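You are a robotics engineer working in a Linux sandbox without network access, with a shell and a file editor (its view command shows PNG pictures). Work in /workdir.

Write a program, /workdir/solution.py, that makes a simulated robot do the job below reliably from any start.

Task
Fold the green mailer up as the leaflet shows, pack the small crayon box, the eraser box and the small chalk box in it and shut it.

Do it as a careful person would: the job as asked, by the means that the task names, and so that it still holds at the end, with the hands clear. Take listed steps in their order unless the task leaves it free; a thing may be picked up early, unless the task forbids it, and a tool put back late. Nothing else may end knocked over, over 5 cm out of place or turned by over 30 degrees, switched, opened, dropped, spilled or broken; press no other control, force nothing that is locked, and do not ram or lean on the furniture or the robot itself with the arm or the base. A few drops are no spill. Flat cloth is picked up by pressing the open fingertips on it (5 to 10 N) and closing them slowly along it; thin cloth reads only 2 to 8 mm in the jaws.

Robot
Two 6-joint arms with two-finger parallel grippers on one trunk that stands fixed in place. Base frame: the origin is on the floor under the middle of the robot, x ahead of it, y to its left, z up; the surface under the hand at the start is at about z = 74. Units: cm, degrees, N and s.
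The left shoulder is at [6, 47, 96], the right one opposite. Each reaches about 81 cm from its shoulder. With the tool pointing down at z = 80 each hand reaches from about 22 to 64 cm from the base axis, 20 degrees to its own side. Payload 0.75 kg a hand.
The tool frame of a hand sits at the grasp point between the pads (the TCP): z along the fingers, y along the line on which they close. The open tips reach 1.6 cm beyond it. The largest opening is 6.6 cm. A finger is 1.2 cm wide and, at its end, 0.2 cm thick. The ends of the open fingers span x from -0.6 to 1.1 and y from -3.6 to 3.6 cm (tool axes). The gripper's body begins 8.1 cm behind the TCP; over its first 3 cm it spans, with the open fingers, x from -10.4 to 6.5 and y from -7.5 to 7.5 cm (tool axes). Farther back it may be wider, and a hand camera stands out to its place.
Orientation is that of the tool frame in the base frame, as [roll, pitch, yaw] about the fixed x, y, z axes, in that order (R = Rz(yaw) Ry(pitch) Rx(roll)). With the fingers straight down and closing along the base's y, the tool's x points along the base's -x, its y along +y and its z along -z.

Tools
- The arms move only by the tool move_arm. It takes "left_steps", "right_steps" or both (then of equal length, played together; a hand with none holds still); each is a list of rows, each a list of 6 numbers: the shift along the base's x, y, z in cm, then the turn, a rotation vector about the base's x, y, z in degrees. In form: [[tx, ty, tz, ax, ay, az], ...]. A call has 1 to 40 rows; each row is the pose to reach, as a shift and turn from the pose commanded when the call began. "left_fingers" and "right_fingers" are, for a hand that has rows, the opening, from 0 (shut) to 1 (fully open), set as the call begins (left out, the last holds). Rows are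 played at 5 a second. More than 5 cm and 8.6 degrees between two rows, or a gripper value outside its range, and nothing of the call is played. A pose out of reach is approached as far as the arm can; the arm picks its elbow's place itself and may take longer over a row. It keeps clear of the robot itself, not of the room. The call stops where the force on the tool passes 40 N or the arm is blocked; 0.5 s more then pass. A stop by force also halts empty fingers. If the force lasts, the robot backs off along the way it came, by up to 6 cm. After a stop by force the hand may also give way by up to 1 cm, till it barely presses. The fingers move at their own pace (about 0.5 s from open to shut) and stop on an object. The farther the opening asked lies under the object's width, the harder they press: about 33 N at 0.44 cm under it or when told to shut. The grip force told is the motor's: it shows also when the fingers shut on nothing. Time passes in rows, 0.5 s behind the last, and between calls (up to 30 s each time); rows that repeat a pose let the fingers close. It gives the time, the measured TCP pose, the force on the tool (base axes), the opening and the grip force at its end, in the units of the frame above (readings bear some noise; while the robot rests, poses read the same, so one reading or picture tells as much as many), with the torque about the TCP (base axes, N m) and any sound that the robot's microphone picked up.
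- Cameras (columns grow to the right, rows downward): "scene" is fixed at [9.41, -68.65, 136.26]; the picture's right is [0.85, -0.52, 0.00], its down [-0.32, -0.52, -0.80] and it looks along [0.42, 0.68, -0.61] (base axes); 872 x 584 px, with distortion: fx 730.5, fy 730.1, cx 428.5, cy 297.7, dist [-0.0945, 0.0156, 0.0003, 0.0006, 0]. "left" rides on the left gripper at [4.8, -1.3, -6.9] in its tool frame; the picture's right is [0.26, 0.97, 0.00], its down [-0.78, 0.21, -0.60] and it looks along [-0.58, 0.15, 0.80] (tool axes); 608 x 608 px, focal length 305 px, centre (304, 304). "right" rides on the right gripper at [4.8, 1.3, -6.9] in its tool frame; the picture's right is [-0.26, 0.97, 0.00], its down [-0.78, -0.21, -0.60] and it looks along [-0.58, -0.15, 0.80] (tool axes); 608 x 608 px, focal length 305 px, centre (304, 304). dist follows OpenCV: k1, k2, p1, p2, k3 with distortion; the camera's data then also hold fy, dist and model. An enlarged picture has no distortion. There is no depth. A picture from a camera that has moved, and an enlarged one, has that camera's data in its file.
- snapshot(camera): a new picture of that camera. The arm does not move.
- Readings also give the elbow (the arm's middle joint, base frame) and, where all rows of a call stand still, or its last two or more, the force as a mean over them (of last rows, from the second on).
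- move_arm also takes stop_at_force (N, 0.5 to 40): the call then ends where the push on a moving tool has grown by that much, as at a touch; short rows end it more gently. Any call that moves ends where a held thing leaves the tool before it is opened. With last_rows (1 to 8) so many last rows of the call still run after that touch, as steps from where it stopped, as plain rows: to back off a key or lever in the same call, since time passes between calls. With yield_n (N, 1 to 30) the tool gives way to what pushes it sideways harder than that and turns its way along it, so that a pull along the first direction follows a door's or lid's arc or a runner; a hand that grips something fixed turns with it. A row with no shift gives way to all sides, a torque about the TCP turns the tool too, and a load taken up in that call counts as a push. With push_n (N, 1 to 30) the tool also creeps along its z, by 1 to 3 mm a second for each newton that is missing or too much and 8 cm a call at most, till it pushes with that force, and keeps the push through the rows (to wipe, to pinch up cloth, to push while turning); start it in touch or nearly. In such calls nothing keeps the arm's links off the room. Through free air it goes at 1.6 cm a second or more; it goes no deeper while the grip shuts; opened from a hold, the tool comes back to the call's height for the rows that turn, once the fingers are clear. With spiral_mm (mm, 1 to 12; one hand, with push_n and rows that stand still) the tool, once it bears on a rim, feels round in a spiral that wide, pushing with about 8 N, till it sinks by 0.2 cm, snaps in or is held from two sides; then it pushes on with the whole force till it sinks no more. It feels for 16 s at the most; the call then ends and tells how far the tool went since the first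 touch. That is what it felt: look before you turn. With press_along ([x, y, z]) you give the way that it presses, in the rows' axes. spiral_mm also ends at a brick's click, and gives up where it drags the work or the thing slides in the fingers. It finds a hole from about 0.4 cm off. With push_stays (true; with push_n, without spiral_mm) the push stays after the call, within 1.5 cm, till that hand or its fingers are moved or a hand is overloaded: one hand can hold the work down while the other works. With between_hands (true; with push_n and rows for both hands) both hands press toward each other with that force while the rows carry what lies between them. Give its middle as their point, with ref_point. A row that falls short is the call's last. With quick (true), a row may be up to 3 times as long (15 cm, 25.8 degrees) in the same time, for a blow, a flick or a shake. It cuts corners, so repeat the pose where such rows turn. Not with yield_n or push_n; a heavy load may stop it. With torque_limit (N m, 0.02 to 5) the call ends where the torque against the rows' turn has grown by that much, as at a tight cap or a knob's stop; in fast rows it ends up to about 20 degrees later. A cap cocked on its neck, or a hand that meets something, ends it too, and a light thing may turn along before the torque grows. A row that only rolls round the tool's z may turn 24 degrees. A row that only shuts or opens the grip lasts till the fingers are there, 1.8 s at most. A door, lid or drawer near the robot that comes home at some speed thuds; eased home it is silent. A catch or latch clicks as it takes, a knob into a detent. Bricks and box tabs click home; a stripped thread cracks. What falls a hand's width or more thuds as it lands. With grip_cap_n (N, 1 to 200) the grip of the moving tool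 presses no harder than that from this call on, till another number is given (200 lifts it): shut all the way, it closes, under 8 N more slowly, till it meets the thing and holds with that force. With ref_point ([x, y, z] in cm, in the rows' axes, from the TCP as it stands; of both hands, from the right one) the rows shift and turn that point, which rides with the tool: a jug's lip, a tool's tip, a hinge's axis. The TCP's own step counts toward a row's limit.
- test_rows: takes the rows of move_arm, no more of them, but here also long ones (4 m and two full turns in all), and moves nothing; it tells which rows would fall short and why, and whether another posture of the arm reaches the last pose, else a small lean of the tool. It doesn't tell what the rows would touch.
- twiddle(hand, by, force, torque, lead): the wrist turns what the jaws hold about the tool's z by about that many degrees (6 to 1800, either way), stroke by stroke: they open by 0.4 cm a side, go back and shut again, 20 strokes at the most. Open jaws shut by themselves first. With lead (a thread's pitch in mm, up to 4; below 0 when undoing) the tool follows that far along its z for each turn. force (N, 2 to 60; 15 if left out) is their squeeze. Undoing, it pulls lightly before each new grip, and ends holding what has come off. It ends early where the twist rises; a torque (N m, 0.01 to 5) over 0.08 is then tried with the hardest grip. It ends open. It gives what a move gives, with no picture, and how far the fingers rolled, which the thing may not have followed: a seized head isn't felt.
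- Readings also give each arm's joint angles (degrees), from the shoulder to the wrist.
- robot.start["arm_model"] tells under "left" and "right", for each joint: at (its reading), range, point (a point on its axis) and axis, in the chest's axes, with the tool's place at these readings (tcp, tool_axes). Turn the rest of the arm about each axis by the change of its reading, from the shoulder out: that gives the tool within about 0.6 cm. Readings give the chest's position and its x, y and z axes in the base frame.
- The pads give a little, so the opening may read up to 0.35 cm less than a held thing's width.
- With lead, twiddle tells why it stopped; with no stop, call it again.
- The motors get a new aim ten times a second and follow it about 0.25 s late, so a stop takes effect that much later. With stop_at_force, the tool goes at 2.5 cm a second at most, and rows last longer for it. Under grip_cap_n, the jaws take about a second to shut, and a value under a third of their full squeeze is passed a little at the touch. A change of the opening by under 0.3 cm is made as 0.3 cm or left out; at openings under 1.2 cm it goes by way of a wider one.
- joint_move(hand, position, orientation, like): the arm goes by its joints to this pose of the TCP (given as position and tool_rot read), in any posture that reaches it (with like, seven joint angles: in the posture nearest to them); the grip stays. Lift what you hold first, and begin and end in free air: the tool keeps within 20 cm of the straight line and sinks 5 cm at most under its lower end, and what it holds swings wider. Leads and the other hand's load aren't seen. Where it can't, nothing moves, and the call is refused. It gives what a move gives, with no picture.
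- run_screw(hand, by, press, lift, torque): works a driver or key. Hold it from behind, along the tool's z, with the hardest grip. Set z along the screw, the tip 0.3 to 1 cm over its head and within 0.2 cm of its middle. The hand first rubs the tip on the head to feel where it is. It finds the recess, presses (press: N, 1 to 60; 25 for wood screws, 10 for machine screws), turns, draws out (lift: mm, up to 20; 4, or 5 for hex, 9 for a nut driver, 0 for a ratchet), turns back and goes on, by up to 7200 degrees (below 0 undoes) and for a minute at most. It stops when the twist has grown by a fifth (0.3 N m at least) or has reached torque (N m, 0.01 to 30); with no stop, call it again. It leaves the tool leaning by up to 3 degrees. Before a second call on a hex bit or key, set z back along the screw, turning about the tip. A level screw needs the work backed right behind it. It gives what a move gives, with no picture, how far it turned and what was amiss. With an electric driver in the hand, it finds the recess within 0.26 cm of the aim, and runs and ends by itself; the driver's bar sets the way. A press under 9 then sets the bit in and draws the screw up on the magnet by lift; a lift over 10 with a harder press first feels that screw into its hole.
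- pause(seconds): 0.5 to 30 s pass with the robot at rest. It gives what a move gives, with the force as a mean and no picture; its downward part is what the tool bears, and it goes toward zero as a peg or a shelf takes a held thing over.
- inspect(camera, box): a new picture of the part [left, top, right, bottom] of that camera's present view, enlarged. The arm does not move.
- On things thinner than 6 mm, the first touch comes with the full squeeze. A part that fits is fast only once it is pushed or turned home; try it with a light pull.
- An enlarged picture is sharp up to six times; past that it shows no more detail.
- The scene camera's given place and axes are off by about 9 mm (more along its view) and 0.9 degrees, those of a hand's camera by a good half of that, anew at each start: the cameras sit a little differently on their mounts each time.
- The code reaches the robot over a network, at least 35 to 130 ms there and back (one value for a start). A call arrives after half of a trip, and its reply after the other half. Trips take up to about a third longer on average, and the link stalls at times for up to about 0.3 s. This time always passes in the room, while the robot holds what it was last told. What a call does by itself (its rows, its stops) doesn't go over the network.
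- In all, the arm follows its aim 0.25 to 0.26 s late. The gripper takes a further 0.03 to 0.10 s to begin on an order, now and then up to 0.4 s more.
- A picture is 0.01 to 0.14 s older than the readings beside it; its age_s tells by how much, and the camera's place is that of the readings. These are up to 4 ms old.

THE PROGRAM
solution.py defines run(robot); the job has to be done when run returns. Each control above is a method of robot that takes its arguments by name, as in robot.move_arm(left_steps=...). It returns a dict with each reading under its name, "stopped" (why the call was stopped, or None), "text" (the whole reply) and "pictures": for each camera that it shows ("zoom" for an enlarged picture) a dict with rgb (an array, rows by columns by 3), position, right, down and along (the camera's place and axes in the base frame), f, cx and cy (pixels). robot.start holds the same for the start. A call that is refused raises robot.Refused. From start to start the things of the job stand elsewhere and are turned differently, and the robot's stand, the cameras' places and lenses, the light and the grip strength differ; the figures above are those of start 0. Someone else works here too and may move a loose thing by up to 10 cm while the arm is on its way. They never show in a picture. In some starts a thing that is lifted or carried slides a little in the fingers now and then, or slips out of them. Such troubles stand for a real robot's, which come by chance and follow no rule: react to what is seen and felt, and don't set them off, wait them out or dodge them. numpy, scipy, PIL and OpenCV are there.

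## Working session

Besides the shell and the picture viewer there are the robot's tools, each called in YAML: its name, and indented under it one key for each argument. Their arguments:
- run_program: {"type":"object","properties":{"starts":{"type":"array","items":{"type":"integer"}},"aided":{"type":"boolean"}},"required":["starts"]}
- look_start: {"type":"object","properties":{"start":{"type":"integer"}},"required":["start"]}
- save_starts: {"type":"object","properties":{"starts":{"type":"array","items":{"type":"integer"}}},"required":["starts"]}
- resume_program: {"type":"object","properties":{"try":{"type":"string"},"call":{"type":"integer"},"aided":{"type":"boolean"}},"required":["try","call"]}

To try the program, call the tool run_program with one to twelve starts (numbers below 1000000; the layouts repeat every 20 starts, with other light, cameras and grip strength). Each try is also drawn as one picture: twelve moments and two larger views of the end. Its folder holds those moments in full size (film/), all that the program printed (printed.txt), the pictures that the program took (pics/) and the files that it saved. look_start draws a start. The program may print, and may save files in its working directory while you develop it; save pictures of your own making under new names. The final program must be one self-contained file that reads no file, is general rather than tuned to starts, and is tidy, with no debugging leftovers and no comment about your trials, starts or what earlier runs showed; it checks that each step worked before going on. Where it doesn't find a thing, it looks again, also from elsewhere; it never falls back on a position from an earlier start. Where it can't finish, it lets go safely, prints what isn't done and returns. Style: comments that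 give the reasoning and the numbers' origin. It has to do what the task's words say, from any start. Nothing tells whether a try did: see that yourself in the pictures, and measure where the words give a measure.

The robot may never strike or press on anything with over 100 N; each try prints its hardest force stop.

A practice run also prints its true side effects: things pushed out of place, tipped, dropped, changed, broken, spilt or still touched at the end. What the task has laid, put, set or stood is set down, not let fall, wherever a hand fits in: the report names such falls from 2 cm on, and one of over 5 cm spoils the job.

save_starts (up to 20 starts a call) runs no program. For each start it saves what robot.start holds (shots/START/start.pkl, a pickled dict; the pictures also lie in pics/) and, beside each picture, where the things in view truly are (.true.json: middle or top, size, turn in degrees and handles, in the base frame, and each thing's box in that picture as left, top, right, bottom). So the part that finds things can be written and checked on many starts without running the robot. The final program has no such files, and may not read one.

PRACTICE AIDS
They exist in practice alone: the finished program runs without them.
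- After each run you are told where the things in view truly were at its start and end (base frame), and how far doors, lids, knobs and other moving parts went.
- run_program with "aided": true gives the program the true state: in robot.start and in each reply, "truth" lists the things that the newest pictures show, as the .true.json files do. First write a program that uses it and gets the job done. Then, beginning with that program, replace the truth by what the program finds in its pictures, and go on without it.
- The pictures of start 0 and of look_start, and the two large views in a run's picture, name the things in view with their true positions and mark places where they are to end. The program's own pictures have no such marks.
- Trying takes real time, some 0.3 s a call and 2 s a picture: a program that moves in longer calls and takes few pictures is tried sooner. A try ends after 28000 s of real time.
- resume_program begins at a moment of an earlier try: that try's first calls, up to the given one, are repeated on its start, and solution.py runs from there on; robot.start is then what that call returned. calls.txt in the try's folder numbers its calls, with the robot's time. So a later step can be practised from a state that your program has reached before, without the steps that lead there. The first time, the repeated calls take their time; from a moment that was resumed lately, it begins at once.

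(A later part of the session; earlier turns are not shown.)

```bash
cd /workdir; wc -l src/*.py; cat src/i_sides.py
```

```text
  147 src/a_geometry.py
  100 src/b_mailer.py
  286 src/c_vision.py
  143 src/d_hands.py
  109 src/e_rig.py
   78 src/f_survey.py
  164 src/g_work.py
  213 src/h_walls.py
  162 src/i_sides.py
   84 src/j_items.py
  196 src/k_pack.py
  141 src/l_close.py
   59 src/z_run.py
 1882 total
from h_walls import *

# ----------------------------------------------------------------------------------------------
# Ears and side walls: one hand holds the mailer, the other works at its own end
# ----------------------------------------------------------------------------------------------

# For each wall's ear: the hand's lean, the height of the push, and (ear's angle, hand's turn) on the way.
EAR_PATHS = {"back": (50, 1.3, ((-25, 15), (0, 15), (45, 10), (90, 0), (115, -6), (136, -12))),
             "front": (30, 2.3, ((-25, 10), (0, 10), (45, 5), (90, 0), (115, 0), (134, 0)))}


def ear_name(wall, side):
    return "ear" + wall[0].upper() + END[side]


def ear_push(side, wall, wall_angle, angle, yaw):
    lean, height, _ = EAR_PATHS[wall]
    toward, ear = 1 if wall == "back" else -1, ear_name(wall, "right")
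    point = folded({wall: wall_angle, ear: angle})[ear]((9 + 3.7, toward * (5.15 + height), -0.55))
    return sided(side, Pose(point, rz(toward * yaw) @ ry(lean) @ CAM_RIGHT))


def fold_ears(work, side):
    """Shut fingers push each ear to 135 degrees, from where it springs back to about 76."""
    ears = [ear_name(wall, side) for wall in EAR_PATHS]
    for _ in range(3):
        todo = [wall for wall in EAR_PATHS if work.angles[ear_name(wall, side)] < 55]
        if not todo:
            return
        # The mailer is turned so that the working wrist stays clear of its stops and of its straight pose.
        work.hold(OTHER[side], "front", on_table(33, -20.3, -95 if side == "left" else -88))
        work.approach(side, sided(side, WATCH), FULL_OPENING, "back", *ears)
        for wall in todo:
            path = [ear_push(side, wall, work.angles[wall], *k) for k in EAR_PATHS[wall][2]]
            work.go({side: work.route(side, backed(path[0], 6)) + path[:1]}, {side: 0}, free=True)
            work.go({side: path[1:]}, step=1.5)
            work.go({side: path[-1].shifted(work.lag(side, 0.8))}, rest=SETTING_ROWS)
            work.go({side: path[4:1:-1] + [backed(path[2], 8)]}, step=1.5, free=True)
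            work.angles[ear_name(wall, side)] = 76
        work.watch(side)
        work.look(*ears)
    raise Trouble(f"the {side} ears do not stay in")


def under_flap(side, x, z):
    return sided(side, finger_at((x, -1.5, z), ry(45) @ CAM_FRONT, 5.0, (1, 0, 0)))


def raise_flap(work, side):
    """The holding hand tips the mailer by 9 degrees, so that a finger gets under the flap. That finger
    stands the outer wall up and bends the rest over its top."""
    holder, end = OTHER[side], END[side]
    work.approach(side, under_flap(side, 24, 8), 5.0, "front")
    level, edge = work.at(holder), vec(-9.3, 0, 0)
    tipped = sided(side, Pose(edge, ry(-9)) @ Pose(-edge) @ sided(side, level.shifted(0, 0, 0.5)))
    work.go({holder: tipped, side: under_flap(side, 24.5, 2.6)}, step=1.5)
    work.go({side: under_flap(side, 19.6, 2.8)}, step=1.5)
    arc = [under_flap(side, 9.3 + 10.3 * cos(a), 10.3 * sin(a)) for a in (22, 38, 55, 72, 88)]
    over = [under_flap(side, 9.3 - 4.55 * sin(a), 5.84 + 4.55 * cos(a)) for a in (15, 30, 45, 60, 75, 92)]
    work.go({holder: level, side: arc[0]}, step=1)
    work.go({side: arc[1:] + over}, step=2, rest=SETTING_ROWS)
    work.go({side: [over[3], under_flap(side, 9.3, 9.5), under_flap(side, 14, 8), under_flap(side, 19, 8)]}, step=2.5, free=True)
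    work.angles.update({"outer" + end: 50, "top" + end: 42, "inner" + end: 8})


def astride(side, x, z, opening=6.6, lean=0, yaw=0):
    """The fingers on both sides of the side wall, placed by the inner one."""
    return sided(side, finger_at((x, -1.8, z), rz(yaw) @ ry(lean) @ CAM_BACK, opening, (-1, 0, 0)))


def lay_over(work, side):
    """The inner finger pushes on the flap, so that the outer wall stands up and the rest lies over the ears.
    A flap that has sprung out again stays curled: it is dragged by a spot just beyond its last crease."""
    rest, top, inner = (work.angles[name + END[side]] for name in ("outer", "top", "inner"))
    curled = top + inner > 75

    def on_inner(outer, lean, yaw):
        x, _, z = folded(dict(outerR=outer, topR=top, innerR=inner))["innerR"]((17.1, 0, 0.3) if curled else (19.0, 0, -0.3))
        return astride(side, x, z, 6.6, lean, yaw)

    path = [on_inner(rest, 10, -12), on_inner(rest / 2 + 48, 5, 0), on_inner(96, 5, 0)]
    start = path[0].shifted(-0.7 * SIDE[side], 0, 1.2) if curled else on_inner(rest - 25, 10, -20)
    work.travel(side, start.shifted(-2 * SIDE[side], 0, 2), 6.6)
    work.go({side: [start] + path + [astride(side, 5.9, 4.9, lean=6)]}, step=1.5)


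def clamp(work, side):
    """The jaws press the inner wall against the outer one; both and the ears between them then read 0.85 cm.
    Its tab drags on the bottom and has to rise by 0.4 cm: so they grip low, and rock to lift the inner pad."""
    hand = work.hands[side]
    for _ in range(4):
        height = 0.9 + np.clip(work.lag(side, 2)[2], -0.5, 0)
        work.go({side: astride(side, 8.45, height, 0.85, -5)}, {side: 0}, step=1, rest=3, grip_cap_n=200)
        if hand.opening > 1.15:
            work.go({side: astride(side, 8.45, 1.0, 0.85, 7)}, step=1, rest=2)
        if not 1.15 < hand.opening < 3:
            break
        work.go({side: astride(side, 8.45, height, 0.85, 0)}, {side: hand.opening + 0.8}, step=1, rest=2)
    return 0.6 < hand.opening <= 1.15


def roll_flap(work, side):
    """The inner finger pushes the inner wall down inside. The jaws clamp it and draw it down till its tab
    catches in the slot: with a hard grip at first, then with one that slides."""
    end, hand = END[side], work.hands[side]
    lay_over(work, side)
    work.go({side: [astride(side, 5.9, 4.6, 3.9, 3), astride(side, 6.1, 1.6, 3.9)]}, {side: 3.9}, step=1)
    work.go({side: astride(side, 6.9, 0.9, 2.8, -5)}, {side: 2.8}, step=1)
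    if clamp(work, side):
        work.go({side: astride(side, 8.45, 0.9 - hand.depth(17), 0.85, -5)}, step=0.5, rest=2)
        work.go({side: astride(side, 8.45, 0.9, 0.85)}, {side: 2.0}, step=1, rest=2)
        work.go({side: astride(side, 8.45, 2.0, 0.85, 3)}, step=1)
        work.go({side: work.at(side)}, {side: 0}, rest=5, grip_cap_n=12)
        work.go({side: astride(side, 8.45, 1.2 - hand.depth(17), 0.85)}, step=0.5, rest=2)
    work.go({side: work.tip(side)}, {side: hand.opening + 2.2}, step=1, rest=2, grip_cap_n=200)
    work.go({side: [astride(side, 8.3, 8, 0.85), astride(side, 15, 10, 0.85, 10, -20)]}, free=True)
    work.angles.update({"outer" + end: 90, "top" + end: 80, "inner" + end: 100, "earF" + end: 90, "earB" + end: 90})


def press_home(work, side):
    """A press on the wall's top drives the tab through its slot; it clicks 0.5 cm below the first touch."""
    def above(x, z):
        return sided(side, Pose((x, -1.5, z), ry(50) @ CAM_FRONT))

    work.go({side: work.route(side, above(9, 8.5)) + [above(7.4, 6.3)]}, {side: 0}, free=True)
    work.go({side: above(7.4, 5.2 - work.hands[side].depth(12))}, step=0.5, rest=2)
    work.go({side: [above(7.4, 6.5), above(9, 8.5)]}, step=1.5, free=True)
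    work.angles.update({"top" + END[side]: 88, "inner" + END[side]: 92})


def fold_side(work, side):
    holder, end = OTHER[side], END[side]
    creases = [name + end for name in ("outer", "top", "inner")]
    work.heard = ""
    for _ in range(4):
        if work.angles["outer" + end] < 35:
            work.hold(holder, "lid", on_table(33, -20.3, -90 if side == "right" else -93))
            raise_flap(work, side)
        # With its flap up the mailer can come nearer to the tray, and so into the left arm's reach.
        work.hold(holder, "lid", on_table(33, -20.3, -90) if side == "right" else on_table(35, -10, -90))
        work.approach(side, sided(side, WATCH), 6.6, "front", *creases)
        if 35 <= work.angles["outer" + end] < 80:
            roll_flap(work, side)
            work.watch(side)
            work.look("front", *creases, or_else=[dict(zip(creases, (51, 50, 52)))])
        if work.angles["outer" + end] >= 80:
            press_home(work, side)
            if "click" in work.heard:
                return
            set_front_upright(work, side)
    raise Trouble(f"the {side} side wall does not click home")


def set_front_upright(work, side):
    """The tab only finds its slot while the front wall stands upright, and that may have sunk outward."""
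    def before(y, z):
        return sided(side, Pose((6, y, z), ry(15) @ CAM_BACK))

    work.go({side: work.route(side, before(-8.5, 7.5)) + [before(-8.5, 4.5)]}, {side: 0}, free=True)
    work.go({side: before(-5.7, 4.5)}, step=1, rest=2)
    work.go({side: [before(-8, 4.5), before(-8, 9)]}, step=2, free=True)
    work.angles["front"] = 90
```

```bash
cd /workdir; cat src/g_work.py
```

```text
from f_survey import *

# ----------------------------------------------------------------------------------------------
# Working on the mailer. Poses from here on are in the mailer's axes; they are written for the
# right hand and mirrored for the left.
# ----------------------------------------------------------------------------------------------

END = {"left": "L", "right": "R"}

# Fingers straight down, named by the side that the hand's camera is on.
CAM_LEFT, CAM_FRONT, CAM_RIGHT, CAM_BACK = (rz(a) @ DOWN for a in (0, 90, 180, -90))

# From here a hand's camera has the whole mailer in view, also with the lid upright.
WATCH = Pose((21, 0, 13), ry(25) @ CAM_RIGHT)

# Where a hand takes a panel to hold the mailer (flat coordinates), and the creases' angles then.
GRIPS = {
    "front": (Pose((3.5, -7.75, 0), rx(90) @ ry(28) @ CAM_LEFT), dict(front=84)),
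    "lid": (Pose((7.0, 14.15, 0), attitude((-sin(55), -cos(55), 0), (-cos(55), sin(55), 0))), dict(back=92, lid=0)),
    "tuck": (Pose((6.2, 23.73, 0), attitude((-sin(75), -cos(75), 0), (-cos(75), sin(75), 0))), dict(back=90, lid=0, tuck=0)),
}

# A crease gives back a third of its fold, and takes about 5 s to set.
SETTING_ROWS = 24


def sided(side, pose):
    if side == "right":
        return pose
    mirror = np.diag([-1.0, 1, 1])
    return Pose(mirror @ pose.p, mirror @ pose.R @ np.diag([1.0, -1, 1]))


def finger_at(point, R, opening, outward):
    """Tip pose that puts the inner edge of one fingertip on `point`: that of the finger on the `outward` side."""
    y = R[:, 1] * np.sign(R[:, 1] @ np.asarray(outward, float))
    return Pose(np.asarray(point, float) - y * opening / 2, R)


def grip(side, part, angles):
    return sided(side, folded(angles)[part] @ GRIPS[part][0])


class Work(Rig):
    """The robot and what it believes of the mailer: its pose `box` and its creases' `angles`."""

    def __init__(self, robot):
        super().__init__(robot)
        self.box, self.angles = None, dict.fromkeys(NAMES[1:], 0.0)
        self.cast = np.zeros(2)

    def go(self, paths, fingers=None, **options):
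        self.move({s: [self.box @ p for p in (path if isinstance(path, list) else [path])] for s, path in paths.items()},
                  fingers, **options)

    def at(self, side):
        return self.box.inv() @ self.hands[side].aim

    def tip(self, side):
        return self.box.inv() @ self.hands[side].tip

    def lag(self, side, most):
        """By how much a pushing hand stays behind its aim."""
        lag = self.at(side).p - self.tip(side).p
        return lag * min(1, most / (np.linalg.norm(lag) + 1e-9))

    def swing(self, side, start, goal):
        return [self.box.inv() @ p for p in self.hands[side].swing(self.box @ start, self.box @ goal)]

    def route(self, side, goal):
        """Waypoints to `goal` that do all turning beyond the hand's own end of the mailer."""
        def outside(pose):
            x, y, z = sided(side, pose).p
            return Pose((-SIDE[side] * max(x, 21), max(y, -3), max(z, 11)), pose.R)

        start = outside(self.at(side))
        return [start] + self.swing(side, start, outside(goal)) + [goal]

    def travel(self, side, goal, opening):
        self.go({side: self.route(side, goal)}, {side: opening}, free=True)

    def look(self, *creases, hands=tuple(SIDE), or_else=()):
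        """Fits the model anew. The named creases may be far from what was believed, and `or_else` lists
        other sets of angles that the last action may have left. Returns how far the mailer has moved."""
        views, fits = [self.view(c) for c in ("scene", *hands) if c not in self.holding], []
        for other in ({}, *or_else):
            pose, angles = climb(views, self.box, {**self.angles, **other}, creases)
            doubts = {n: 6 if n in creases else 2 for n in angles}
            fits.append(Fit([copy(v) for v in views], pose, angles, (0.6, 0.6, 0.01, 0.01, 0.01, 2), (0.1, 0.2), doubts))
        fit = max(fits, key=lambda f: f.support - len(f.against))
        note(self, views, creases, fits, fit)
        check(fit.support > 80 and fit.agreement > 0.6, "the mailer does not look as it should")
        moved = vec(1, 0.2) @ self.box.gap(fit.pose)
        self.box, self.angles = on_table(*fit.pose.p[:2], fit.pose.yaw), fit.angles
        return moved

    def approach(self, side, goal, opening, *creases):
        """Goes to `goal`, just short of the work, and looks from there."""
        self.travel(side, goal, opening)
        check(self.look(*creases) < 3, "the mailer has moved")

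    def watch(self, *sides):
        self.go({s: self.route(s, sided(s, WATCH)) for s in sides}, dict.fromkeys(sides, FULL_OPENING), free=True)

    def open_and_leave(self, side, opening, distance=8):
        tip = self.tip(side)
        self.holding.pop(side, None)
        self.go({side: tip}, {side: opening}, rest=2, grip_cap_n=200)
        self.go({side: backed(tip, distance)}, step=2, free=True)

    def shut_on_card(self, side, pose):
        """The card reads 0.2 cm between the pads."""
        self.go({side: pose}, {side: 0}, rest=3, grip_cap_n=200)
        check(0.08 < self.hands[side].opening < 0.5, "the fingers missed the card")

    def let_go(self):
        for side, part in list(self.holding.items()):
            if part == "front":
                # Friction keeps the wall up to 11 degrees beyond where it springs to: it is left at the inner end of that band.
                self.go({side: [grip(side, part, dict(front=a)) for a in (92, 88)]}, step=1)
                self.angles["front"] = 88
            self.open_and_leave(side, 3.5)
            self.watch(side)

    def hold(self, side, part, place):
        """The hand takes the mailer by that panel, slides it to `place` and keeps it down on the table."""
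        if self.holding.get(side) != part:
            self.let_go()
            self.approach(side, backed(grip(side, part, self.angles), 8), 3.0 if part == "front" else 5.0, "front", "back")
            pose = grip(side, part, self.angles)
            self.go({side: [backed(pose, 5), pose]}, step=2, free=True)
            self.shut_on_card(side, pose)
            self.holding[side] = part
            self.angles.update(GRIPS[part][1])
            self.go({side: grip(side, part, self.angles).shifted(0, 0, -0.1 - self.hands[side].depth(5))}, step=1)
        if not near(self.box, place, 1.0, 3):
            in_hand = self.hands[side].tip.inv() @ self.box
            try:
                self.move({side: place @ self.at(side)}, step=2)
            finally:
                box = self.hands[side].tip @ in_hand
                self.box = on_table(*box.p[:2], box.yaw)
            check(self.hands[side].opening > 0.08, "the mailer slipped out of the fingers")

    def withdraw(self):
        """Both hands let go of the mailer and draw back along their fingers, the holding one last."""
        for side in sorted(SIDE, key=lambda s: s in self.holding):
            x, y, z = self.tip(side).p
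            if abs(x) < 20 and abs(y) < 27 and z < 22 or z < 6:
                self.open_and_leave(side, max(self.hands[side].opening, 2.5 * (self.hands[side].opening > 0.08)))
            self.holding.pop(side, None)

    def recover(self):
        """After trouble the hands get clear, and the mailer is looked at afresh."""
        self.withdraw()
        if self.angles["back"] < 20:
            self.move({s: hand.swing(hand.aim, park(s)) for s, hand in self.hands.items()}, free=True)
            blank, share = find_blank([self.view("scene")])
            self.box = blank if share > 0.6 else self.box
        else:
            with suppress(Trouble):
                self.look(*NAMES[1:], hands=())
            self.watch(*SIDE)
        self.look(*NAMES[1:])
```

```bash
cd /workdir; cat src/h_walls.py
```

```text
from g_work import *

# ----------------------------------------------------------------------------------------------
# The front and the back wall
# ----------------------------------------------------------------------------------------------

# The blank is worked on here, clear of the tray and the leaflet, and turned so that the gripper's
# rail, which reaches 16 cm in front of the middle, keeps off the robot's platform.
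FLAT = on_table(32.8, -20.5, -65)

OUTLINE = np.pad(np.vstack([p["outline"] for p in PANELS.values()]), ((0, 0), (0, 1)))

# Where a fingertip can press on the blank: outer and inner side walls, wings, bottom, lid and tuck.
SPOTS = [(s * x, y) for x, y in ((12.3, 0), (18.5, 0), (10.5, 16), (6, 0)) for s in (-1, 1)] + [(0, -2), (0, 16), (0, 23.5)]


def place_for(yaw):
    """Where the blank, so turned, lies between the platform (x 17) and the tray (y 2)."""
    outline = on_table(0, 0, yaw)(OUTLINE)
    return on_table(max(FLAT.p[0], 18 - outline[:, 0].min()), 1.1 - outline[:, 1].max(), yaw)


def drag_ways(work, side, goal):
    """For each spot that the hand reaches all the way to `goal`, its tip poses (base frame), leaning outward."""
    ways = {}
    for spot in SPOTS:
        for lean in (45, 35, 25):
            R = rz(-90) @ sided(side, Pose(R=ry(lean) @ CAM_RIGHT)).R
            path = [Pose(work.box.toward(goal, t)((*spot, CARD / 2)), R) for t in np.linspace(0, 1, 4)]
            if all(map(work.hands[side].reaches, path)):
                ways[spot] = path
    return ways


def plan_drag(work):
    """The next stop on the way to FLAT, and the hands' paths. Two hands turn the blank best from spots about
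    25 cm apart on both sides of its middle. Where the left can't join in, the right only shifts it."""
    def off_middle(*spots):
        return np.linalg.norm(np.mean(spots, 0) - (0, 3))

    turn = wrap(FLAT.yaw - work.box.yaw)
    for most in (40, 20):
        goal = FLAT if abs(turn) <= most else place_for(work.box.yaw + turn / np.ceil(abs(turn) / most))
        left, right = (drag_ways(work, side, goal) for side in ("left", "right"))
        pairs = [(a, b) for a in left for b in right if all(p.p[1] - q.p[1] > 14 for p, q in zip(left[a], right[b]))]
        if pairs:
            a, b = min(pairs, key=lambda k: abs(np.linalg.norm(np.subtract(*k)) - 25) + off_middle(*k))
            return goal, {"left": left[a], "right": right[b]}
    goal = place_for(work.box.yaw)
    right = drag_ways(work, "right", goal)
    check(right, "the flat mailer is out of reach")
    return goal, {"right": right[min(right, key=off_middle)]}


def drag(work):
    """The pads grip the card better than the card does the table, so shut fingertips that press with 9 N steer it."""
    hands, (_, first) = work.hands, plan_drag(work)
    work.move({s: hands[s].swing(hands[s].aim, first[s][0].shifted(0, 0, 8) if s in first else park(s)) for s in SIDE},
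              dict.fromkeys(SIDE, 0), free=True)
    moved = work.look()
    goal, paths = plan_drag(work)
    if moved > 4 or paths.keys() != first.keys():
        return
    work.move({s: p[0].shifted(0, 0, 0.8) for s, p in paths.items()}, free=True)
    paths = {s: [p.shifted(0, 0, -hands[s].depth(9)) for p in path] for s, path in paths.items()}
    work.move({s: p[0] for s, p in paths.items()}, step=1)
    work.move({s: p[1:] for s, p in paths.items()}, step=1.5)
    # The soft arms stay behind. That is made up for, but for the part with which they only pull at each other.
    lag = {s: np.clip(hands[s].aim.p - hands[s].tip.p, -1.5, 1.5) * (1, 1, 0) for s in SIDE}
    line = unit(hands["left"].tip.p - hands["right"].tip.p) * (len(paths) - 1)
    strain = line * (line @ (lag["left"] - lag["right"])) / 2
    work.move({s: hands[s].aim.shifted(lag[s] - SIDE[s] * strain) for s in paths}, step=1)
    work.box = goal
    work.move({s: [hands[s].tip.shifted(0, 0, z) for z in (0, 1, 8)] for s in paths}, step=1.5, free=True)
    work.look()


def lies_ready(box):
    """The rail's corner, at (4.2, -16), has to pass the platform by more than the 1 cm that the robot itself keeps."""
    return near(box, FLAT, 2, 8) and box((4.2, -16, 0))[0] > 18.7


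def lay_ready(work):
    for _ in range(9):
        if lies_ready(work.box):
            return
        drag(work)
    raise Trouble("the flat mailer did not follow the fingers")


def pinch_up(work, name, pinch, opening, guess, leans):
    """Raises a panel that lies flat or nearly so. One fingertip presses down just inside of its crease,
    the other shuts lightly on its free edge, and the hand leans about the first fingertip."""
    hand, angle = work.hands["right"], work.angles[name]

    def go(lean, width, fingers=None, **options):
        work.go({"right": pinch(lean, width).shifted(0, 0, -depth)}, fingers, **options)

    work.go({"right": pinch(leans[0], opening).shifted(0, 0, 0.7)}, {"right": opening}, free=True)
    depth = hand.depth(14) + 0.15
    go(leans[0], opening, step=1)
    depth += np.clip(hand.depth(16) + work.lag("right", 2)[2], -0.4, 0.4)
    go(leans[0], guess, {"right": 0}, rest=5, grip_cap_n=10)
    # While the panel is still low, jaws that shut by a quarter have lost its edge. Later they shut as it tips over.
    least, lean = 0.75 * guess * (angle < 22), leans[0]
    for further in leans[1:]:
        if hand.opening >= least:
            lean = further
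            go(lean, hand.opening, step=2)
    held = hand.opening >= least
    stands = held and hand.opening < 2
    if held:
        work.call("pause", seconds=5)
    lean = 5 if stands else lean / 2
    go(lean, hand.opening)
    # The press is eased first, or the opening fingers would shove the blank.
    eased = pinch(lean, hand.opening).shifted(0, 0, 0.2)
    work.go({"right": eased}, step=1)
    work.go({"right": eased}, {"right": hand.opening + (2.2 if stands else 0.8)}, rest=2, grip_cap_n=200)
    work.go({"right": eased.shifted(0, 0, 1.5)}, step=1)
    work.go({"right": pinch(5, opening).shifted(0, 0, 8)}, {"right": opening}, step=2, free=True)
    work.angles[name] = 70 if stands else angle + (20 if held else 5)
    work.look(name, or_else=[{name: angle}])


def front_pinch(lean, opening):
    return finger_at((7, -4.85, CARD / 2), rx(2.5 - lean) @ CAM_RIGHT, opening, (0, 1, 0))


def front_fork(angle, radius=3.6):
    """Astride the front wall. The hand never leans toward the robot, or its rail would meet the platform."""
    return Pose(folded({"front": angle})["front"]((7, -5.15 - radius, 0)), rx(90 - max(angle, 90)) @ CAM_RIGHT)


def raise_front(work):
    for _ in range(8):
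        angle = work.angles["front"]
        if angle > 40:
            break
        lay_ready(work)
        if work.tip("left").p[0] > -19 or work.tip("left").p[2] > 16:
            work.watch("left")
        if not near(work.at("right"), front_pinch(5, 6.6).shifted(0, 0, 8), 4, 20):
            work.approach("right", front_pinch(5, 6.6).shifted(0, 0, 8), 6.6, "front")
        pinch_up(work, "front", front_pinch, 6.6, 6.1 - angle / 20, (0, 14, 27, 40) if angle < 9 else (5, 20, 35, 50))
    check(work.angles["front"] > 40, "the front wall does not come up")
    for _ in range(3):
        if work.angles["front"] > 80:
            return work.watch("right")
        angle = work.angles["front"]
        if not near(work.at("right"), front_fork(angle).shifted(0, 0, 5), 4, 20):
            work.approach("right", front_fork(angle).shifted(0, 0, 5), 5.4, "front")
        work.go({"right": [front_fork(angle).shifted(0, 0, z) for z in (4, 0)]}, {"right": 5.4}, step=2, free=True)
        work.shut_on_card("right", front_fork(max(angle, 85)))
        # 147 degrees is as far as the rail lets the hand lean.
        work.go({"right": [front_fork(a) for a in (105, 125, 147)]}, rest=SETTING_ROWS)
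        work.go({"right": [front_fork(a) for a in (125, 105, 92)]})
        work.open_and_leave("right", 3.0, 5)
        work.angles["front"] = 87
        work.look("front")
    check(work.angles["front"] > 80, "the front wall does not stay up")


def ear_pinch(lean, opening):
    return finger_at((8.5, 7.6, CARD / 2), ry(2.5 - lean) @ CAM_FRONT, opening, (-1, 0, 0))


def ear_fork(back, ear, camera_below):
    """Grip on the right back ear. No single grip lets the wrist roll all the way, so there are two."""
    slant, x, radius, roll = (25, 11.2, 2.8, 1) if camera_below else (47, 11.3, 3.0, -1)
    R = attitude((-cos(slant), -sin(slant), 0), (roll * sin(slant), -roll * cos(slant), 0))
    return folded({"back": back, "earBR": ear})["earBR"] @ Pose((x, 5.15 + radius, 0), R)


def raise_back(work):
    """The back wall has no free edge, so it is raised by its right ear."""
    if work.angles["back"] < 72 and not near(work.box, FLAT, 3.5, 12):
        work.hold("right", "front", FLAT)
        work.let_go()
    if work.angles["back"] < 40:
        for _ in range(5):
            if work.angles["earBR"] > 17:
                break
            work.approach("right", ear_pinch(5, 5.8).shifted(0, 0, 8), 5.8, "earBR")
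            pinch_up(work, "earBR", ear_pinch, 5.8, 5.3, (0, 16, 24, 32, 48))
        check(work.angles["earBR"] > 17, "the back ear does not come up")
        back = max(work.angles["back"], 0)
        # The fingers come at 55 degrees to keep the rail off the table; the lower one passes under the ear's edge.
        pose = ear_fork(back, 55 - back / 2, True)
        over = pose.shifted(-0.8 * folded({"back": back, "earBR": 55 - back / 2})["earBR"].R[:, 2])
        work.go({"right": work.swing("right", work.at("right"), backed(over, 6))}, {"right": 3.6}, free=True)
        work.go({"right": over}, step=1.5, free=True)
        work.shut_on_card("right", pose)
        path = [ear_fork(a, e, True) for a, e in ((15, 45), (30, 35), (50, 20), (70, 5), (90, 0), (105, -10)) if a > back]
        work.go({"right": path}, rest=SETTING_ROWS)
        work.go({"right": [ear_fork(a, 0, True) for a in (85, 68)]})
        work.open_and_leave("right", 3.0, 6)
        work.angles.update(back=57, earBR=0)
    for _ in range(3):
        if work.angles["back"] > 72:
            return
        work.approach("right", backed(ear_fork(max(work.angles["back"], 50), 0, False), 6), 3.5, "back", "earBR")
        check(work.angles["back"] > 40, "the back wall does not come up")
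        pose = ear_fork(max(work.angles["back"], 50), work.angles["earBR"], False)
        work.go({"right": pose}, step=2, free=True)
        work.shut_on_card("right", pose)
        work.go({"right": [ear_fork(a, e, False) for a, e in ((90, 0), (120, -10), (142, -22))]}, rest=SETTING_ROWS)
        work.go({"right": [ear_fork(a, e, False) for a, e in ((120, -10), (100, 0), (88, 0))]})
        work.open_and_leave("right", 3.0, 6)
        work.angles.update(back=82, earBR=-4)
        work.watch("right")
        work.look("back")
    check(work.angles["back"] > 72, "the back wall does not stay up")
```

```bash
cd /workdir; cat src/b_mailer.py src/d_hands.py src/e_rig.py src/z_run.py
```

```text
from a_geometry import *

# ----------------------------------------------------------------------------------------------
# The mailer: rigid panels on creases
# ----------------------------------------------------------------------------------------------
# The die cut was measured on rectified pictures of the flat blank. Mailer axes: origin in the
# middle of the bottom, x to the right, y toward the lid, z up. L and R are the sides x < 0, x > 0.

CARD = 0.28


def die_cut():
    panels = {}

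    def add(name, parent, pivot, axis, outline):
        a = np.array(outline, float)
        if np.sum(a[:, 0] * np.roll(a[:, 1], -1) - a[:, 1] * np.roll(a[:, 0], -1)) < 0:
            a = a[::-1]
        panels[name] = dict(parent=parent, pivot=vec(*pivot, 0), axis=vec(*axis, 0), outline=a)

    def both(half):
        return half + [(-x, y) for x, y in half[::-1] if x]

    add("bottom", None, (0, 0), (1, 0), both([(9.3, -5.15), (9.3, 5.15)]))
    add("front", "bottom", (0, -5.15), (-1, 0),
        both([(0, -9.78), (0.6, -9.93), (1.0, -10.35), (1.12, -10.84), (9.0, -10.84), (9.0, -5.15)]))
    add("back", "bottom", (0, 5.15), (1, 0), both([(9.0, 5.15), (9.0, 10.96)]))
    add("lid", "back", (0, 10.96), (1, 0), both([(8.26, 10.96), (8.26, 20.93)]))
    add("tuck", "lid", (0, 20.93), (1, 0),
        both([(7.78, 20.93), (7.78, 23.9), (7.62, 24.7), (7.2, 25.38), (6.48, 25.9), (5.65, 26.07)]))
    ear = [(9.0, 5.47), (13.33, 5.47), (13.73, 5.9), (13.73, 9.08), (11.27, 10.52), (9.0, 10.66)]
    wing = [(8.26, 11.24), (9.0, 11.33), (9.82, 11.67), (10.56, 12.18), (11.51, 13.11), (12.56, 14.51),
            (13.14, 15.47), (13.14, 18.5), (8.26, 20.25)]
    for end, s in (("L", -1), ("R", 1)):
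        for name, parent, outline in (
                ("earF", "front", [(x, -y) for x, y in ear]),
                ("earB", "back", ear),
                ("outer", "bottom", [(9.3, -5.15), (10, -5.27), (15.14, -5.27), (15.14, 5.27), (10, 5.27), (9.3, 5.15)]),
                ("top", "outer" + end, [(15.14, -4.85), (15.81, -4.83), (15.81, 4.83), (15.14, 4.85)]),
                ("inner", "top" + end, [(15.81, -4.83), (21.35, -4.54), (21.35, 4.54), (15.81, 4.83)]),
                ("wing", "lid", wing)):
            add(name + end, parent, (s * outline[0][0], 0), (0, -s), [(s * x, y) for x, y in outline])
    return panels


PANELS = die_cut()
NAMES = list(PANELS)


def folded(angles):
    """For each panel, the pose that takes its flat coordinates to the mailer's at these crease angles."""
    poses = {}
    for name, panel in PANELS.items():
        R = rot(panel["axis"] * angles.get(name, 0.0))
        turn = Pose(panel["pivot"] - R @ panel["pivot"], R)
        poses[name] = poses[panel["parent"]] @ turn if panel["parent"] else turn
    return poses


def within(outline, xy):
    x, y = xy[:, :1], xy[:, 1:2]
    a, b = outline, np.roll(outline, -1, 0)
    crossing = (b[:, 0] - a[:, 0]) * (y - a[:, 1]) / (b[:, 1] - a[:, 1] + 1e-12) + a[:, 0]
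    return (((a[:, 1] > y) != (b[:, 1] > y)) & (x < crossing)).sum(1) % 2 == 1


def ray_hits(poses, eye, rays):
    """How far along each ray (1 = its end) each panel is met; inf where it is missed."""
    hits = np.full((len(rays), len(NAMES)), np.inf)
    for i, name in enumerate(NAMES):
        o, d = poses[name].inv()(eye), rays @ poses[name].R
        s = -o[2] / np.where(np.abs(d[:, 2]) < 1e-9, 1e-9, d[:, 2])
        met = (s > 0) & within(PANELS[name]["outline"], o[:2] + s[:, None] * d[:, :2])
        hits[met, i] = s[met]
    return hits


def edge_samples(step):
    """Rows of (panel number, x, y, direction) along all panel edges."""
    rows = []
    for i, name in enumerate(NAMES):
        a = PANELS[name]["outline"]
        for p, q in zip(a, np.roll(a, -1, 0)):
            n = int(round(np.linalg.norm(q - p) / step))
            rows += [[i, *(p + (q - p) * (k + 0.5) / n), *unit(q - p)] for k in range(n)]
    return np.array(rows)


def carried_by():
    """[i, j] is true where crease j moves panel i."""
    table = np.zeros((len(NAMES), len(NAMES)), bool)
    for i, name in enumerate(NAMES):
        while PANELS[name]["parent"]:
            table[i, NAMES.index(name)] = True
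            name = PANELS[name]["parent"]
    return table


EDGES = edge_samples(0.4)
CARRIED = carried_by()
from c_vision import *

# ----------------------------------------------------------------------------------------------
# The hands: where they truly are, and how to get them where they should be
# ----------------------------------------------------------------------------------------------
# All planning is done for the "tip" pose: the tool's axes, with the origin in the middle between
# the very ends of the fingers.

NOMINAL_TIP = Pose((0.35, 0, 1.7))

# The ends of the fingers' rail, the camera, and the bracket opposite to it.
GRIPPER_CORNERS = np.array([(x, y, -9.3) for x in (-2.8, 2) for y in (-7.5, 7.5)] + [(6.1, 0, -9.6), (-11.5, 0, -12)])

# Standard deviations of what differs anew at each start: joint zeros (degrees), the arm's foot and
# the camera's mount (cm, degrees).
ERROR_SPREAD = np.r_[[1.0, 1.0, 1.0, 2.5, 2.5, 3.0], [0.6] * 3, [0.4] * 3, [0.6] * 3, [0.6] * 3]


def give(side, q):
    """How far each joint sags under the arm's weight, and how far friction makes it trail its command
    (degrees; fitted to commands and readings). The shoulder's grow with the arm's overhang."""
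    overhang = np.linalg.norm((forward(side, q)((0, 0, -11)) - shoulder(side))[:2]) / 50
    return vec(0, 1.4 * overhang, 0.41, 0, 0, 0), vec(0.34, 0.06 + 0.7 * overhang, 0.46, 0.13, 0.1, 0.32)


class Hand:
    """Commands lead the joints by what they sag and trail. The commanded pose, which the robot doesn't
    tell, and a factor on the friction are learnt from the readings."""

    def __init__(self, side, reply):
        self.side = side
        self.errors = np.zeros(len(ERROR_SPREAD))
        self.take(reply)
        self.mount = self.reading.inv() @ View(reply["pictures"][side]).pose
        self.tip_in_camera = self.mount.inv() @ NOMINAL_TIP
        self.friction = 1.0
        self.doubt = np.diag([0] * 6 + [0.2]) ** 2
        self.halted()

    def take(self, reply):
        roll, pitch, yaw = reply[self.side + "_tool_rot"]
        self.reading = Pose(reply[self.side + "_position"], rz(yaw) @ ry(pitch) @ rx(roll))
        self.joints = inverse(self.side, self.reading)
        self.opening = reply[self.side + "_grip_width"]
        self.force = vec(*reply.get(self.side + "_mean force", reply[self.side + "_force"]))

    def foot(self, errors):
        at = Pose(shoulder(self.side))
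        return at @ nudge(errors[6:12]) @ at.inv()

    def camera_at(self, joints, errors=None):
        e = self.errors if errors is None else errors
        return self.foot(e) @ forward(self.side, joints + e[:6]) @ self.mount @ nudge(e[12:])

    @property
    def tip(self):
        return self.camera_at(self.joints) @ self.tip_in_camera

    def tool_for(self, tip):
        return self.foot(self.errors).inv() @ tip @ (self.mount @ nudge(self.errors[12:]) @ self.tip_in_camera).inv()

    def joints_for(self, tip):
        return inverse(self.side, self.tool_for(tip)) - self.errors[:6]

    def swing(self, start, goal):
        """Waypoints on the way that the joints take by themselves: it turns the wrist the way that it can."""
        a, b = self.joints_for(start), self.joints_for(goal)
        n = 1 + int(np.abs(b - a).max() / 30)
        return [Pose(start.toward(goal, k / n).p, (self.camera_at(a + (b - a) * k / n) @ self.tip_in_camera).R)
                for k in range(1, n + 1)]

    def reaches(self, tip):
        """Short of the stretched elbow (60.6 cm), of the straight wrist, of the rolls' stops and of
        the robot's platform, which ends at x = 17 and z = 83."""
        q, (x, _, z) = self.joints_for(tip), tip(GRIPPER_CORNERS).T
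        return (wrist_distance(self.side, self.tool_for(tip)) < 59 and q[1] < 66 and 14 < q[4] < 122
                and max(abs(q[3]), abs(q[5])) < 170 and np.all((x > 18.7) | (z > 84.7)))

    def depth(self, force):
        """How far below a thing the aim has to lie to press on it with that force. The soft shoulder
        gives 36 N a cm with the hand 32 cm out, and a quarter of that twice as far out."""
        return force * np.sum((self.aim.p - shoulder(self.side))[:2] ** 2) / 36000

    def rows(self, tips):
        """The rows of a call that takes the tip through `tips`, which count as commanded from now on."""
        before, first, rows = self.joints_for(self.aim), self.command, []
        for tip in tips:
            q = self.joints_for(tip)
            sag, play = give(self.side, q)
            self.lead = np.clip(self.lead + (q - before) / 0.08, -1, 1)
            self.command = forward(self.side, q - sag + self.lead * play * self.friction)
            rows.append([*map(float, self.command.p - first.p), *map(float, rotvec(self.command.R @ first.R.T))])
            before = q
        way = vec(1, 0.3) @ self.aim.gap(tips[-1])
        self.doubt += np.diag(vec(1, 1, 1.5, 2, 2, 2, 0.2) * (0.025 + 0.002 * way)) ** 2
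        self.aim = tips[-1]
        return rows

    def learn(self):
        """At rest in free air: a Kalman step on how far the reading is from the expected one."""
        def apart(a, b):
            return np.r_[a.p - b.p, rotvec(b.R.T @ a.R)]

        q = self.joints_for(self.aim)
        sag, play = give(self.side, q)
        expected = forward(self.side, q)
        H = np.c_[np.eye(6), apart(forward(self.side, q - np.trunc(self.lead) * play), expected)]
        gain = self.doubt @ H.T @ np.linalg.inv(H @ self.doubt @ H.T + np.diag([0.07] * 3 + [0.25] * 3) ** 2)
        x = gain @ apart(self.reading, expected)
        self.doubt -= gain @ H @ self.doubt
        self.command = Pose(self.command.p + x[:3], self.command.R @ rot(x[3:6]))
        self.friction = np.clip(self.friction + x[6], 0.5, 1.6)
        self.aim = self.tip

    def halted(self):
        """After a stop the command is anchored anew, so that it holds the hand where it has got to."""
        self.command = forward(self.side, self.joints - give(self.side, self.joints)[0])
        self.aim, self.lead = self.tip, np.zeros(6)
        self.doubt += np.diag([0.5] * 3 + [0.7] * 3 + [0]) ** 2


def calibrate(hands, sightings, blank):
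    """Least squares for both arms' errors and the blank's pose. A sighting is (side, joint readings,
    the camera's pose over the blank as the picture gives it, weights of that pose)."""
    n = len(ERROR_SPREAD)
    sides = list(hands)

    def split(x):
        return {s: x[3 + i * n:3 + (i + 1) * n] for i, s in enumerate(sides)}

    def misfit(x):
        errors, over = split(x), on_table(*x[:3]).inv()
        out = [e / ERROR_SPREAD for e in errors.values()]
        for side, joints, seen, weights in sightings:
            camera = over @ hands[side].camera_at(joints, errors[side])
            out.append(weights @ np.r_[camera.p - seen.p, rotvec(camera.R @ seen.R.T)])
        return np.concatenate(out)

    start = np.r_[blank.p[:2], blank.yaw, np.concatenate([hands[s].errors for s in sides])]
    result = least_squares(misfit, start, loss="soft_l1", f_scale=2.0, max_nfev=25)
    for side, errors in split(result.x).items():
        hands[side].errors = errors
    return on_table(*result.x[:3])
from d_hands import *

# ----------------------------------------------------------------------------------------------
# Moving and looking
# ----------------------------------------------------------------------------------------------


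class Trouble(Exception):
    """A step did not work."""


def check(condition, complaint):
    if not condition:
        raise Trouble(complaint)


def attitude(along, camera_side):
    """Tool axes with the fingers pointing `along` and the hand's camera toward `camera_side`."""
    z = unit(along)
    x = unit(np.asarray(camera_side, float) - z * (z @ np.asarray(camera_side, float)))
    return np.c_[x, np.cross(z, x), z]


def backed(pose, distance):
    return pose @ Pose((0, 0, -distance))


def strides(length, step, first, last):
    """Shares of a leg done after each row. A path ends slowly, or the joints would coast on."""
    for n in range(1, 1000):
        k = np.arange(n)
        d = np.min([np.full(n, step), 1.2 + 1.2 * k if first else k + step, 0.35 + 0.7 * k[::-1] if last else k + step], 0)
        if d.sum() >= length:
            return np.cumsum(d) / d.sum()


class Rig:
    def __init__(self, robot):
        self.robot = robot
        self.hands = {side: Hand(side, robot.start) for side in SIDE}
        self.scene = View(robot.start["pictures"]["scene"]).pose
        self.holding = {}
        self.heard = ""

    def call(self, name, **arguments):
        try:
            reply = getattr(self.robot, name)(**arguments)
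        except self.robot.Refused as refusal:
            raise Trouble(f"{name} was refused: {refusal}") from None
        if "left_position" in reply:
            for hand in self.hands.values():
                hand.take(reply)
        self.heard += "".join(line for line in reply.get("text", "").splitlines() if line.startswith("heard"))
        return reply

    def move(self, paths, fingers=None, step=4.0, free=False, rest=0, **options):
        """Takes the hands' tips through their waypoints ({side: [poses]}) at `step` cm a row, then
        lets `rest` rows pass. `free` says that they end touching nothing."""
        paths = {s: p if isinstance(p, list) else [p] for s, p in paths.items()}
        legs = max(map(len, paths.values()))
        paths = {s: [self.hands[s].aim] * (1 + legs - len(p)) + p for s, p in paths.items()}
        tips = {s: [] for s in paths}
        for k in range(legs):
            # A row may go 5 cm or turn 8.6 degrees.
            length = np.max([p[k].gap(p[k + 1]) * vec(1, 5 / 8.6) for p in paths.values()])
            for s, p in paths.items():
                tips[s] += [p[k].toward(p[k + 1], t) for t in strides(length, step, k == 0, k == legs - 1)]
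        tips = {s: t + t[-1:] * rest for s, t in tips.items()}
        grips = {s + "_fingers": float(np.clip(w / FULL_OPENING, 0, 1)) for s, w in (fingers or {}).items()}
        for _ in range(10):
            if any(tips.values()):
                tips = self.play(tips, {**grips, **options})
        check(not any(tips.values()), "the hands keep being stopped on their way")
        for s in paths if free else ():
            self.hands[s].learn()

    def play(self, tips, options):
        """One call of at most 40 rows; returns the tip poses that are still to do."""
        before = {s: dict(vars(self.hands[s])) for s in tips}
        try:
            reply = self.call("move_arm", **{s + "_steps": self.hands[s].rows(t[:40]) for s, t in tips.items()}, **options)
        except Trouble:
            for s in tips:
                vars(self.hands[s]).update(before[s])
            raise
        stopped, count = reply["stopped"], len(next(iter(tips.values())))
        short = re.search(r"\(row (\d+):.*?short by ([\d.]+) cm and ([\d.]+) degrees", reply["text"])
        if not stopped and not short:
            return {s: t[40:] for s, t in tips.items()}
        ways = {s: tips.get(s, [self.hands[s].aim] * count) for s in (SIDE if stopped else tips)}
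        for s in ways:
            self.hands[s].halted()
        if stopped:
            # Card that slides off a pushing finger counts as a lost load too: both hands then take up their ways again.
            lost = re.search(r"row (\d+) \((\w+) hand\): the held thing left", stopped)
            check(lost and lost[2] not in self.holding, stopped)
            done = int(lost[1]) - 1
        else:
            # A row that falls short ends the call. If little is missing, the hands go on with the rows beyond it.
            check(float(short[2]) < 1.5 and float(short[3]) < 8, "a pose is out of reach")
            done = last = int(short[1]) - 1
            while done < count and all(near(t[done], t[last], 1.5, 4) for t in ways.values()):
                done += 1
        return {s: [self.hands[s].aim.toward(t[done], k) for k in (0.33, 0.67)] + t[done:] for s, t in ways.items() if done < count}

    def view(self, camera):
        view = View(self.call("snapshot", camera=camera)["pictures"][camera])
        view.pose = self.scene if camera == "scene" else self.hands[camera].camera_at(self.hands[camera].joints)
        return view
from l_close import *

# ----------------------------------------------------------------------------------------------
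# The job, in the leaflet's order
# ----------------------------------------------------------------------------------------------


def find_mailer(work):
    work.box = survey(work)


STEPS = [
    ("find the flat mailer", find_mailer),
    ("fold the front wall up", raise_front),
    ("fold the back wall up", raise_back),
    ("fold the left ears in", fold_ears, "left"),
    ("fold the right ears in", fold_ears, "right"),
    ("roll the right side wall", fold_side, "right"),
    ("roll the left side wall", fold_side, "left"),
    *((f"pack the {item.name}", pack, item) for item in ITEMS),
    ("leave the wings room beside the boxes", make_room),
    ("fold the left wing in", fold_wing, "left"),
    ("fold the right wing in", fold_wing, "right"),
    ("fold the tuck", fold_tuck),
    ("shut the lid", shut_lid),
]


def attempt(work, name, step, *arguments):
    """Each step first looks at what is left of it, so it can be begun again after trouble."""
    for again in range(4):
        try:
            if again and work.box:
                work.recover()
            step(work, *arguments)
            return True
        except (Trouble, np.linalg.LinAlgError) as trouble:
            log("TROUBLE", trouble)
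            print(f"Trouble at '{name}': {trouble}")
            stop_here()
    return False


def give_up(work, steps):
    try:
        if work.box:
            work.withdraw()
        work.move({s: hand.tip.shifted(0, 0, max(0, 98 - hand.tip.p[2])) for s, hand in work.hands.items()}, step=2)
    except Trouble as trouble:
        print("The hands may not be clear:", trouble)
    print("Not done:", "; ".join(name for name, *_ in steps))


def run(robot):
    work = Work(robot)
    for k, step in enumerate(STEPS):
        if not attempt(work, *step):
            return give_up(work, STEPS[k:])
    print("The mailer is folded, packed and shut.")
```

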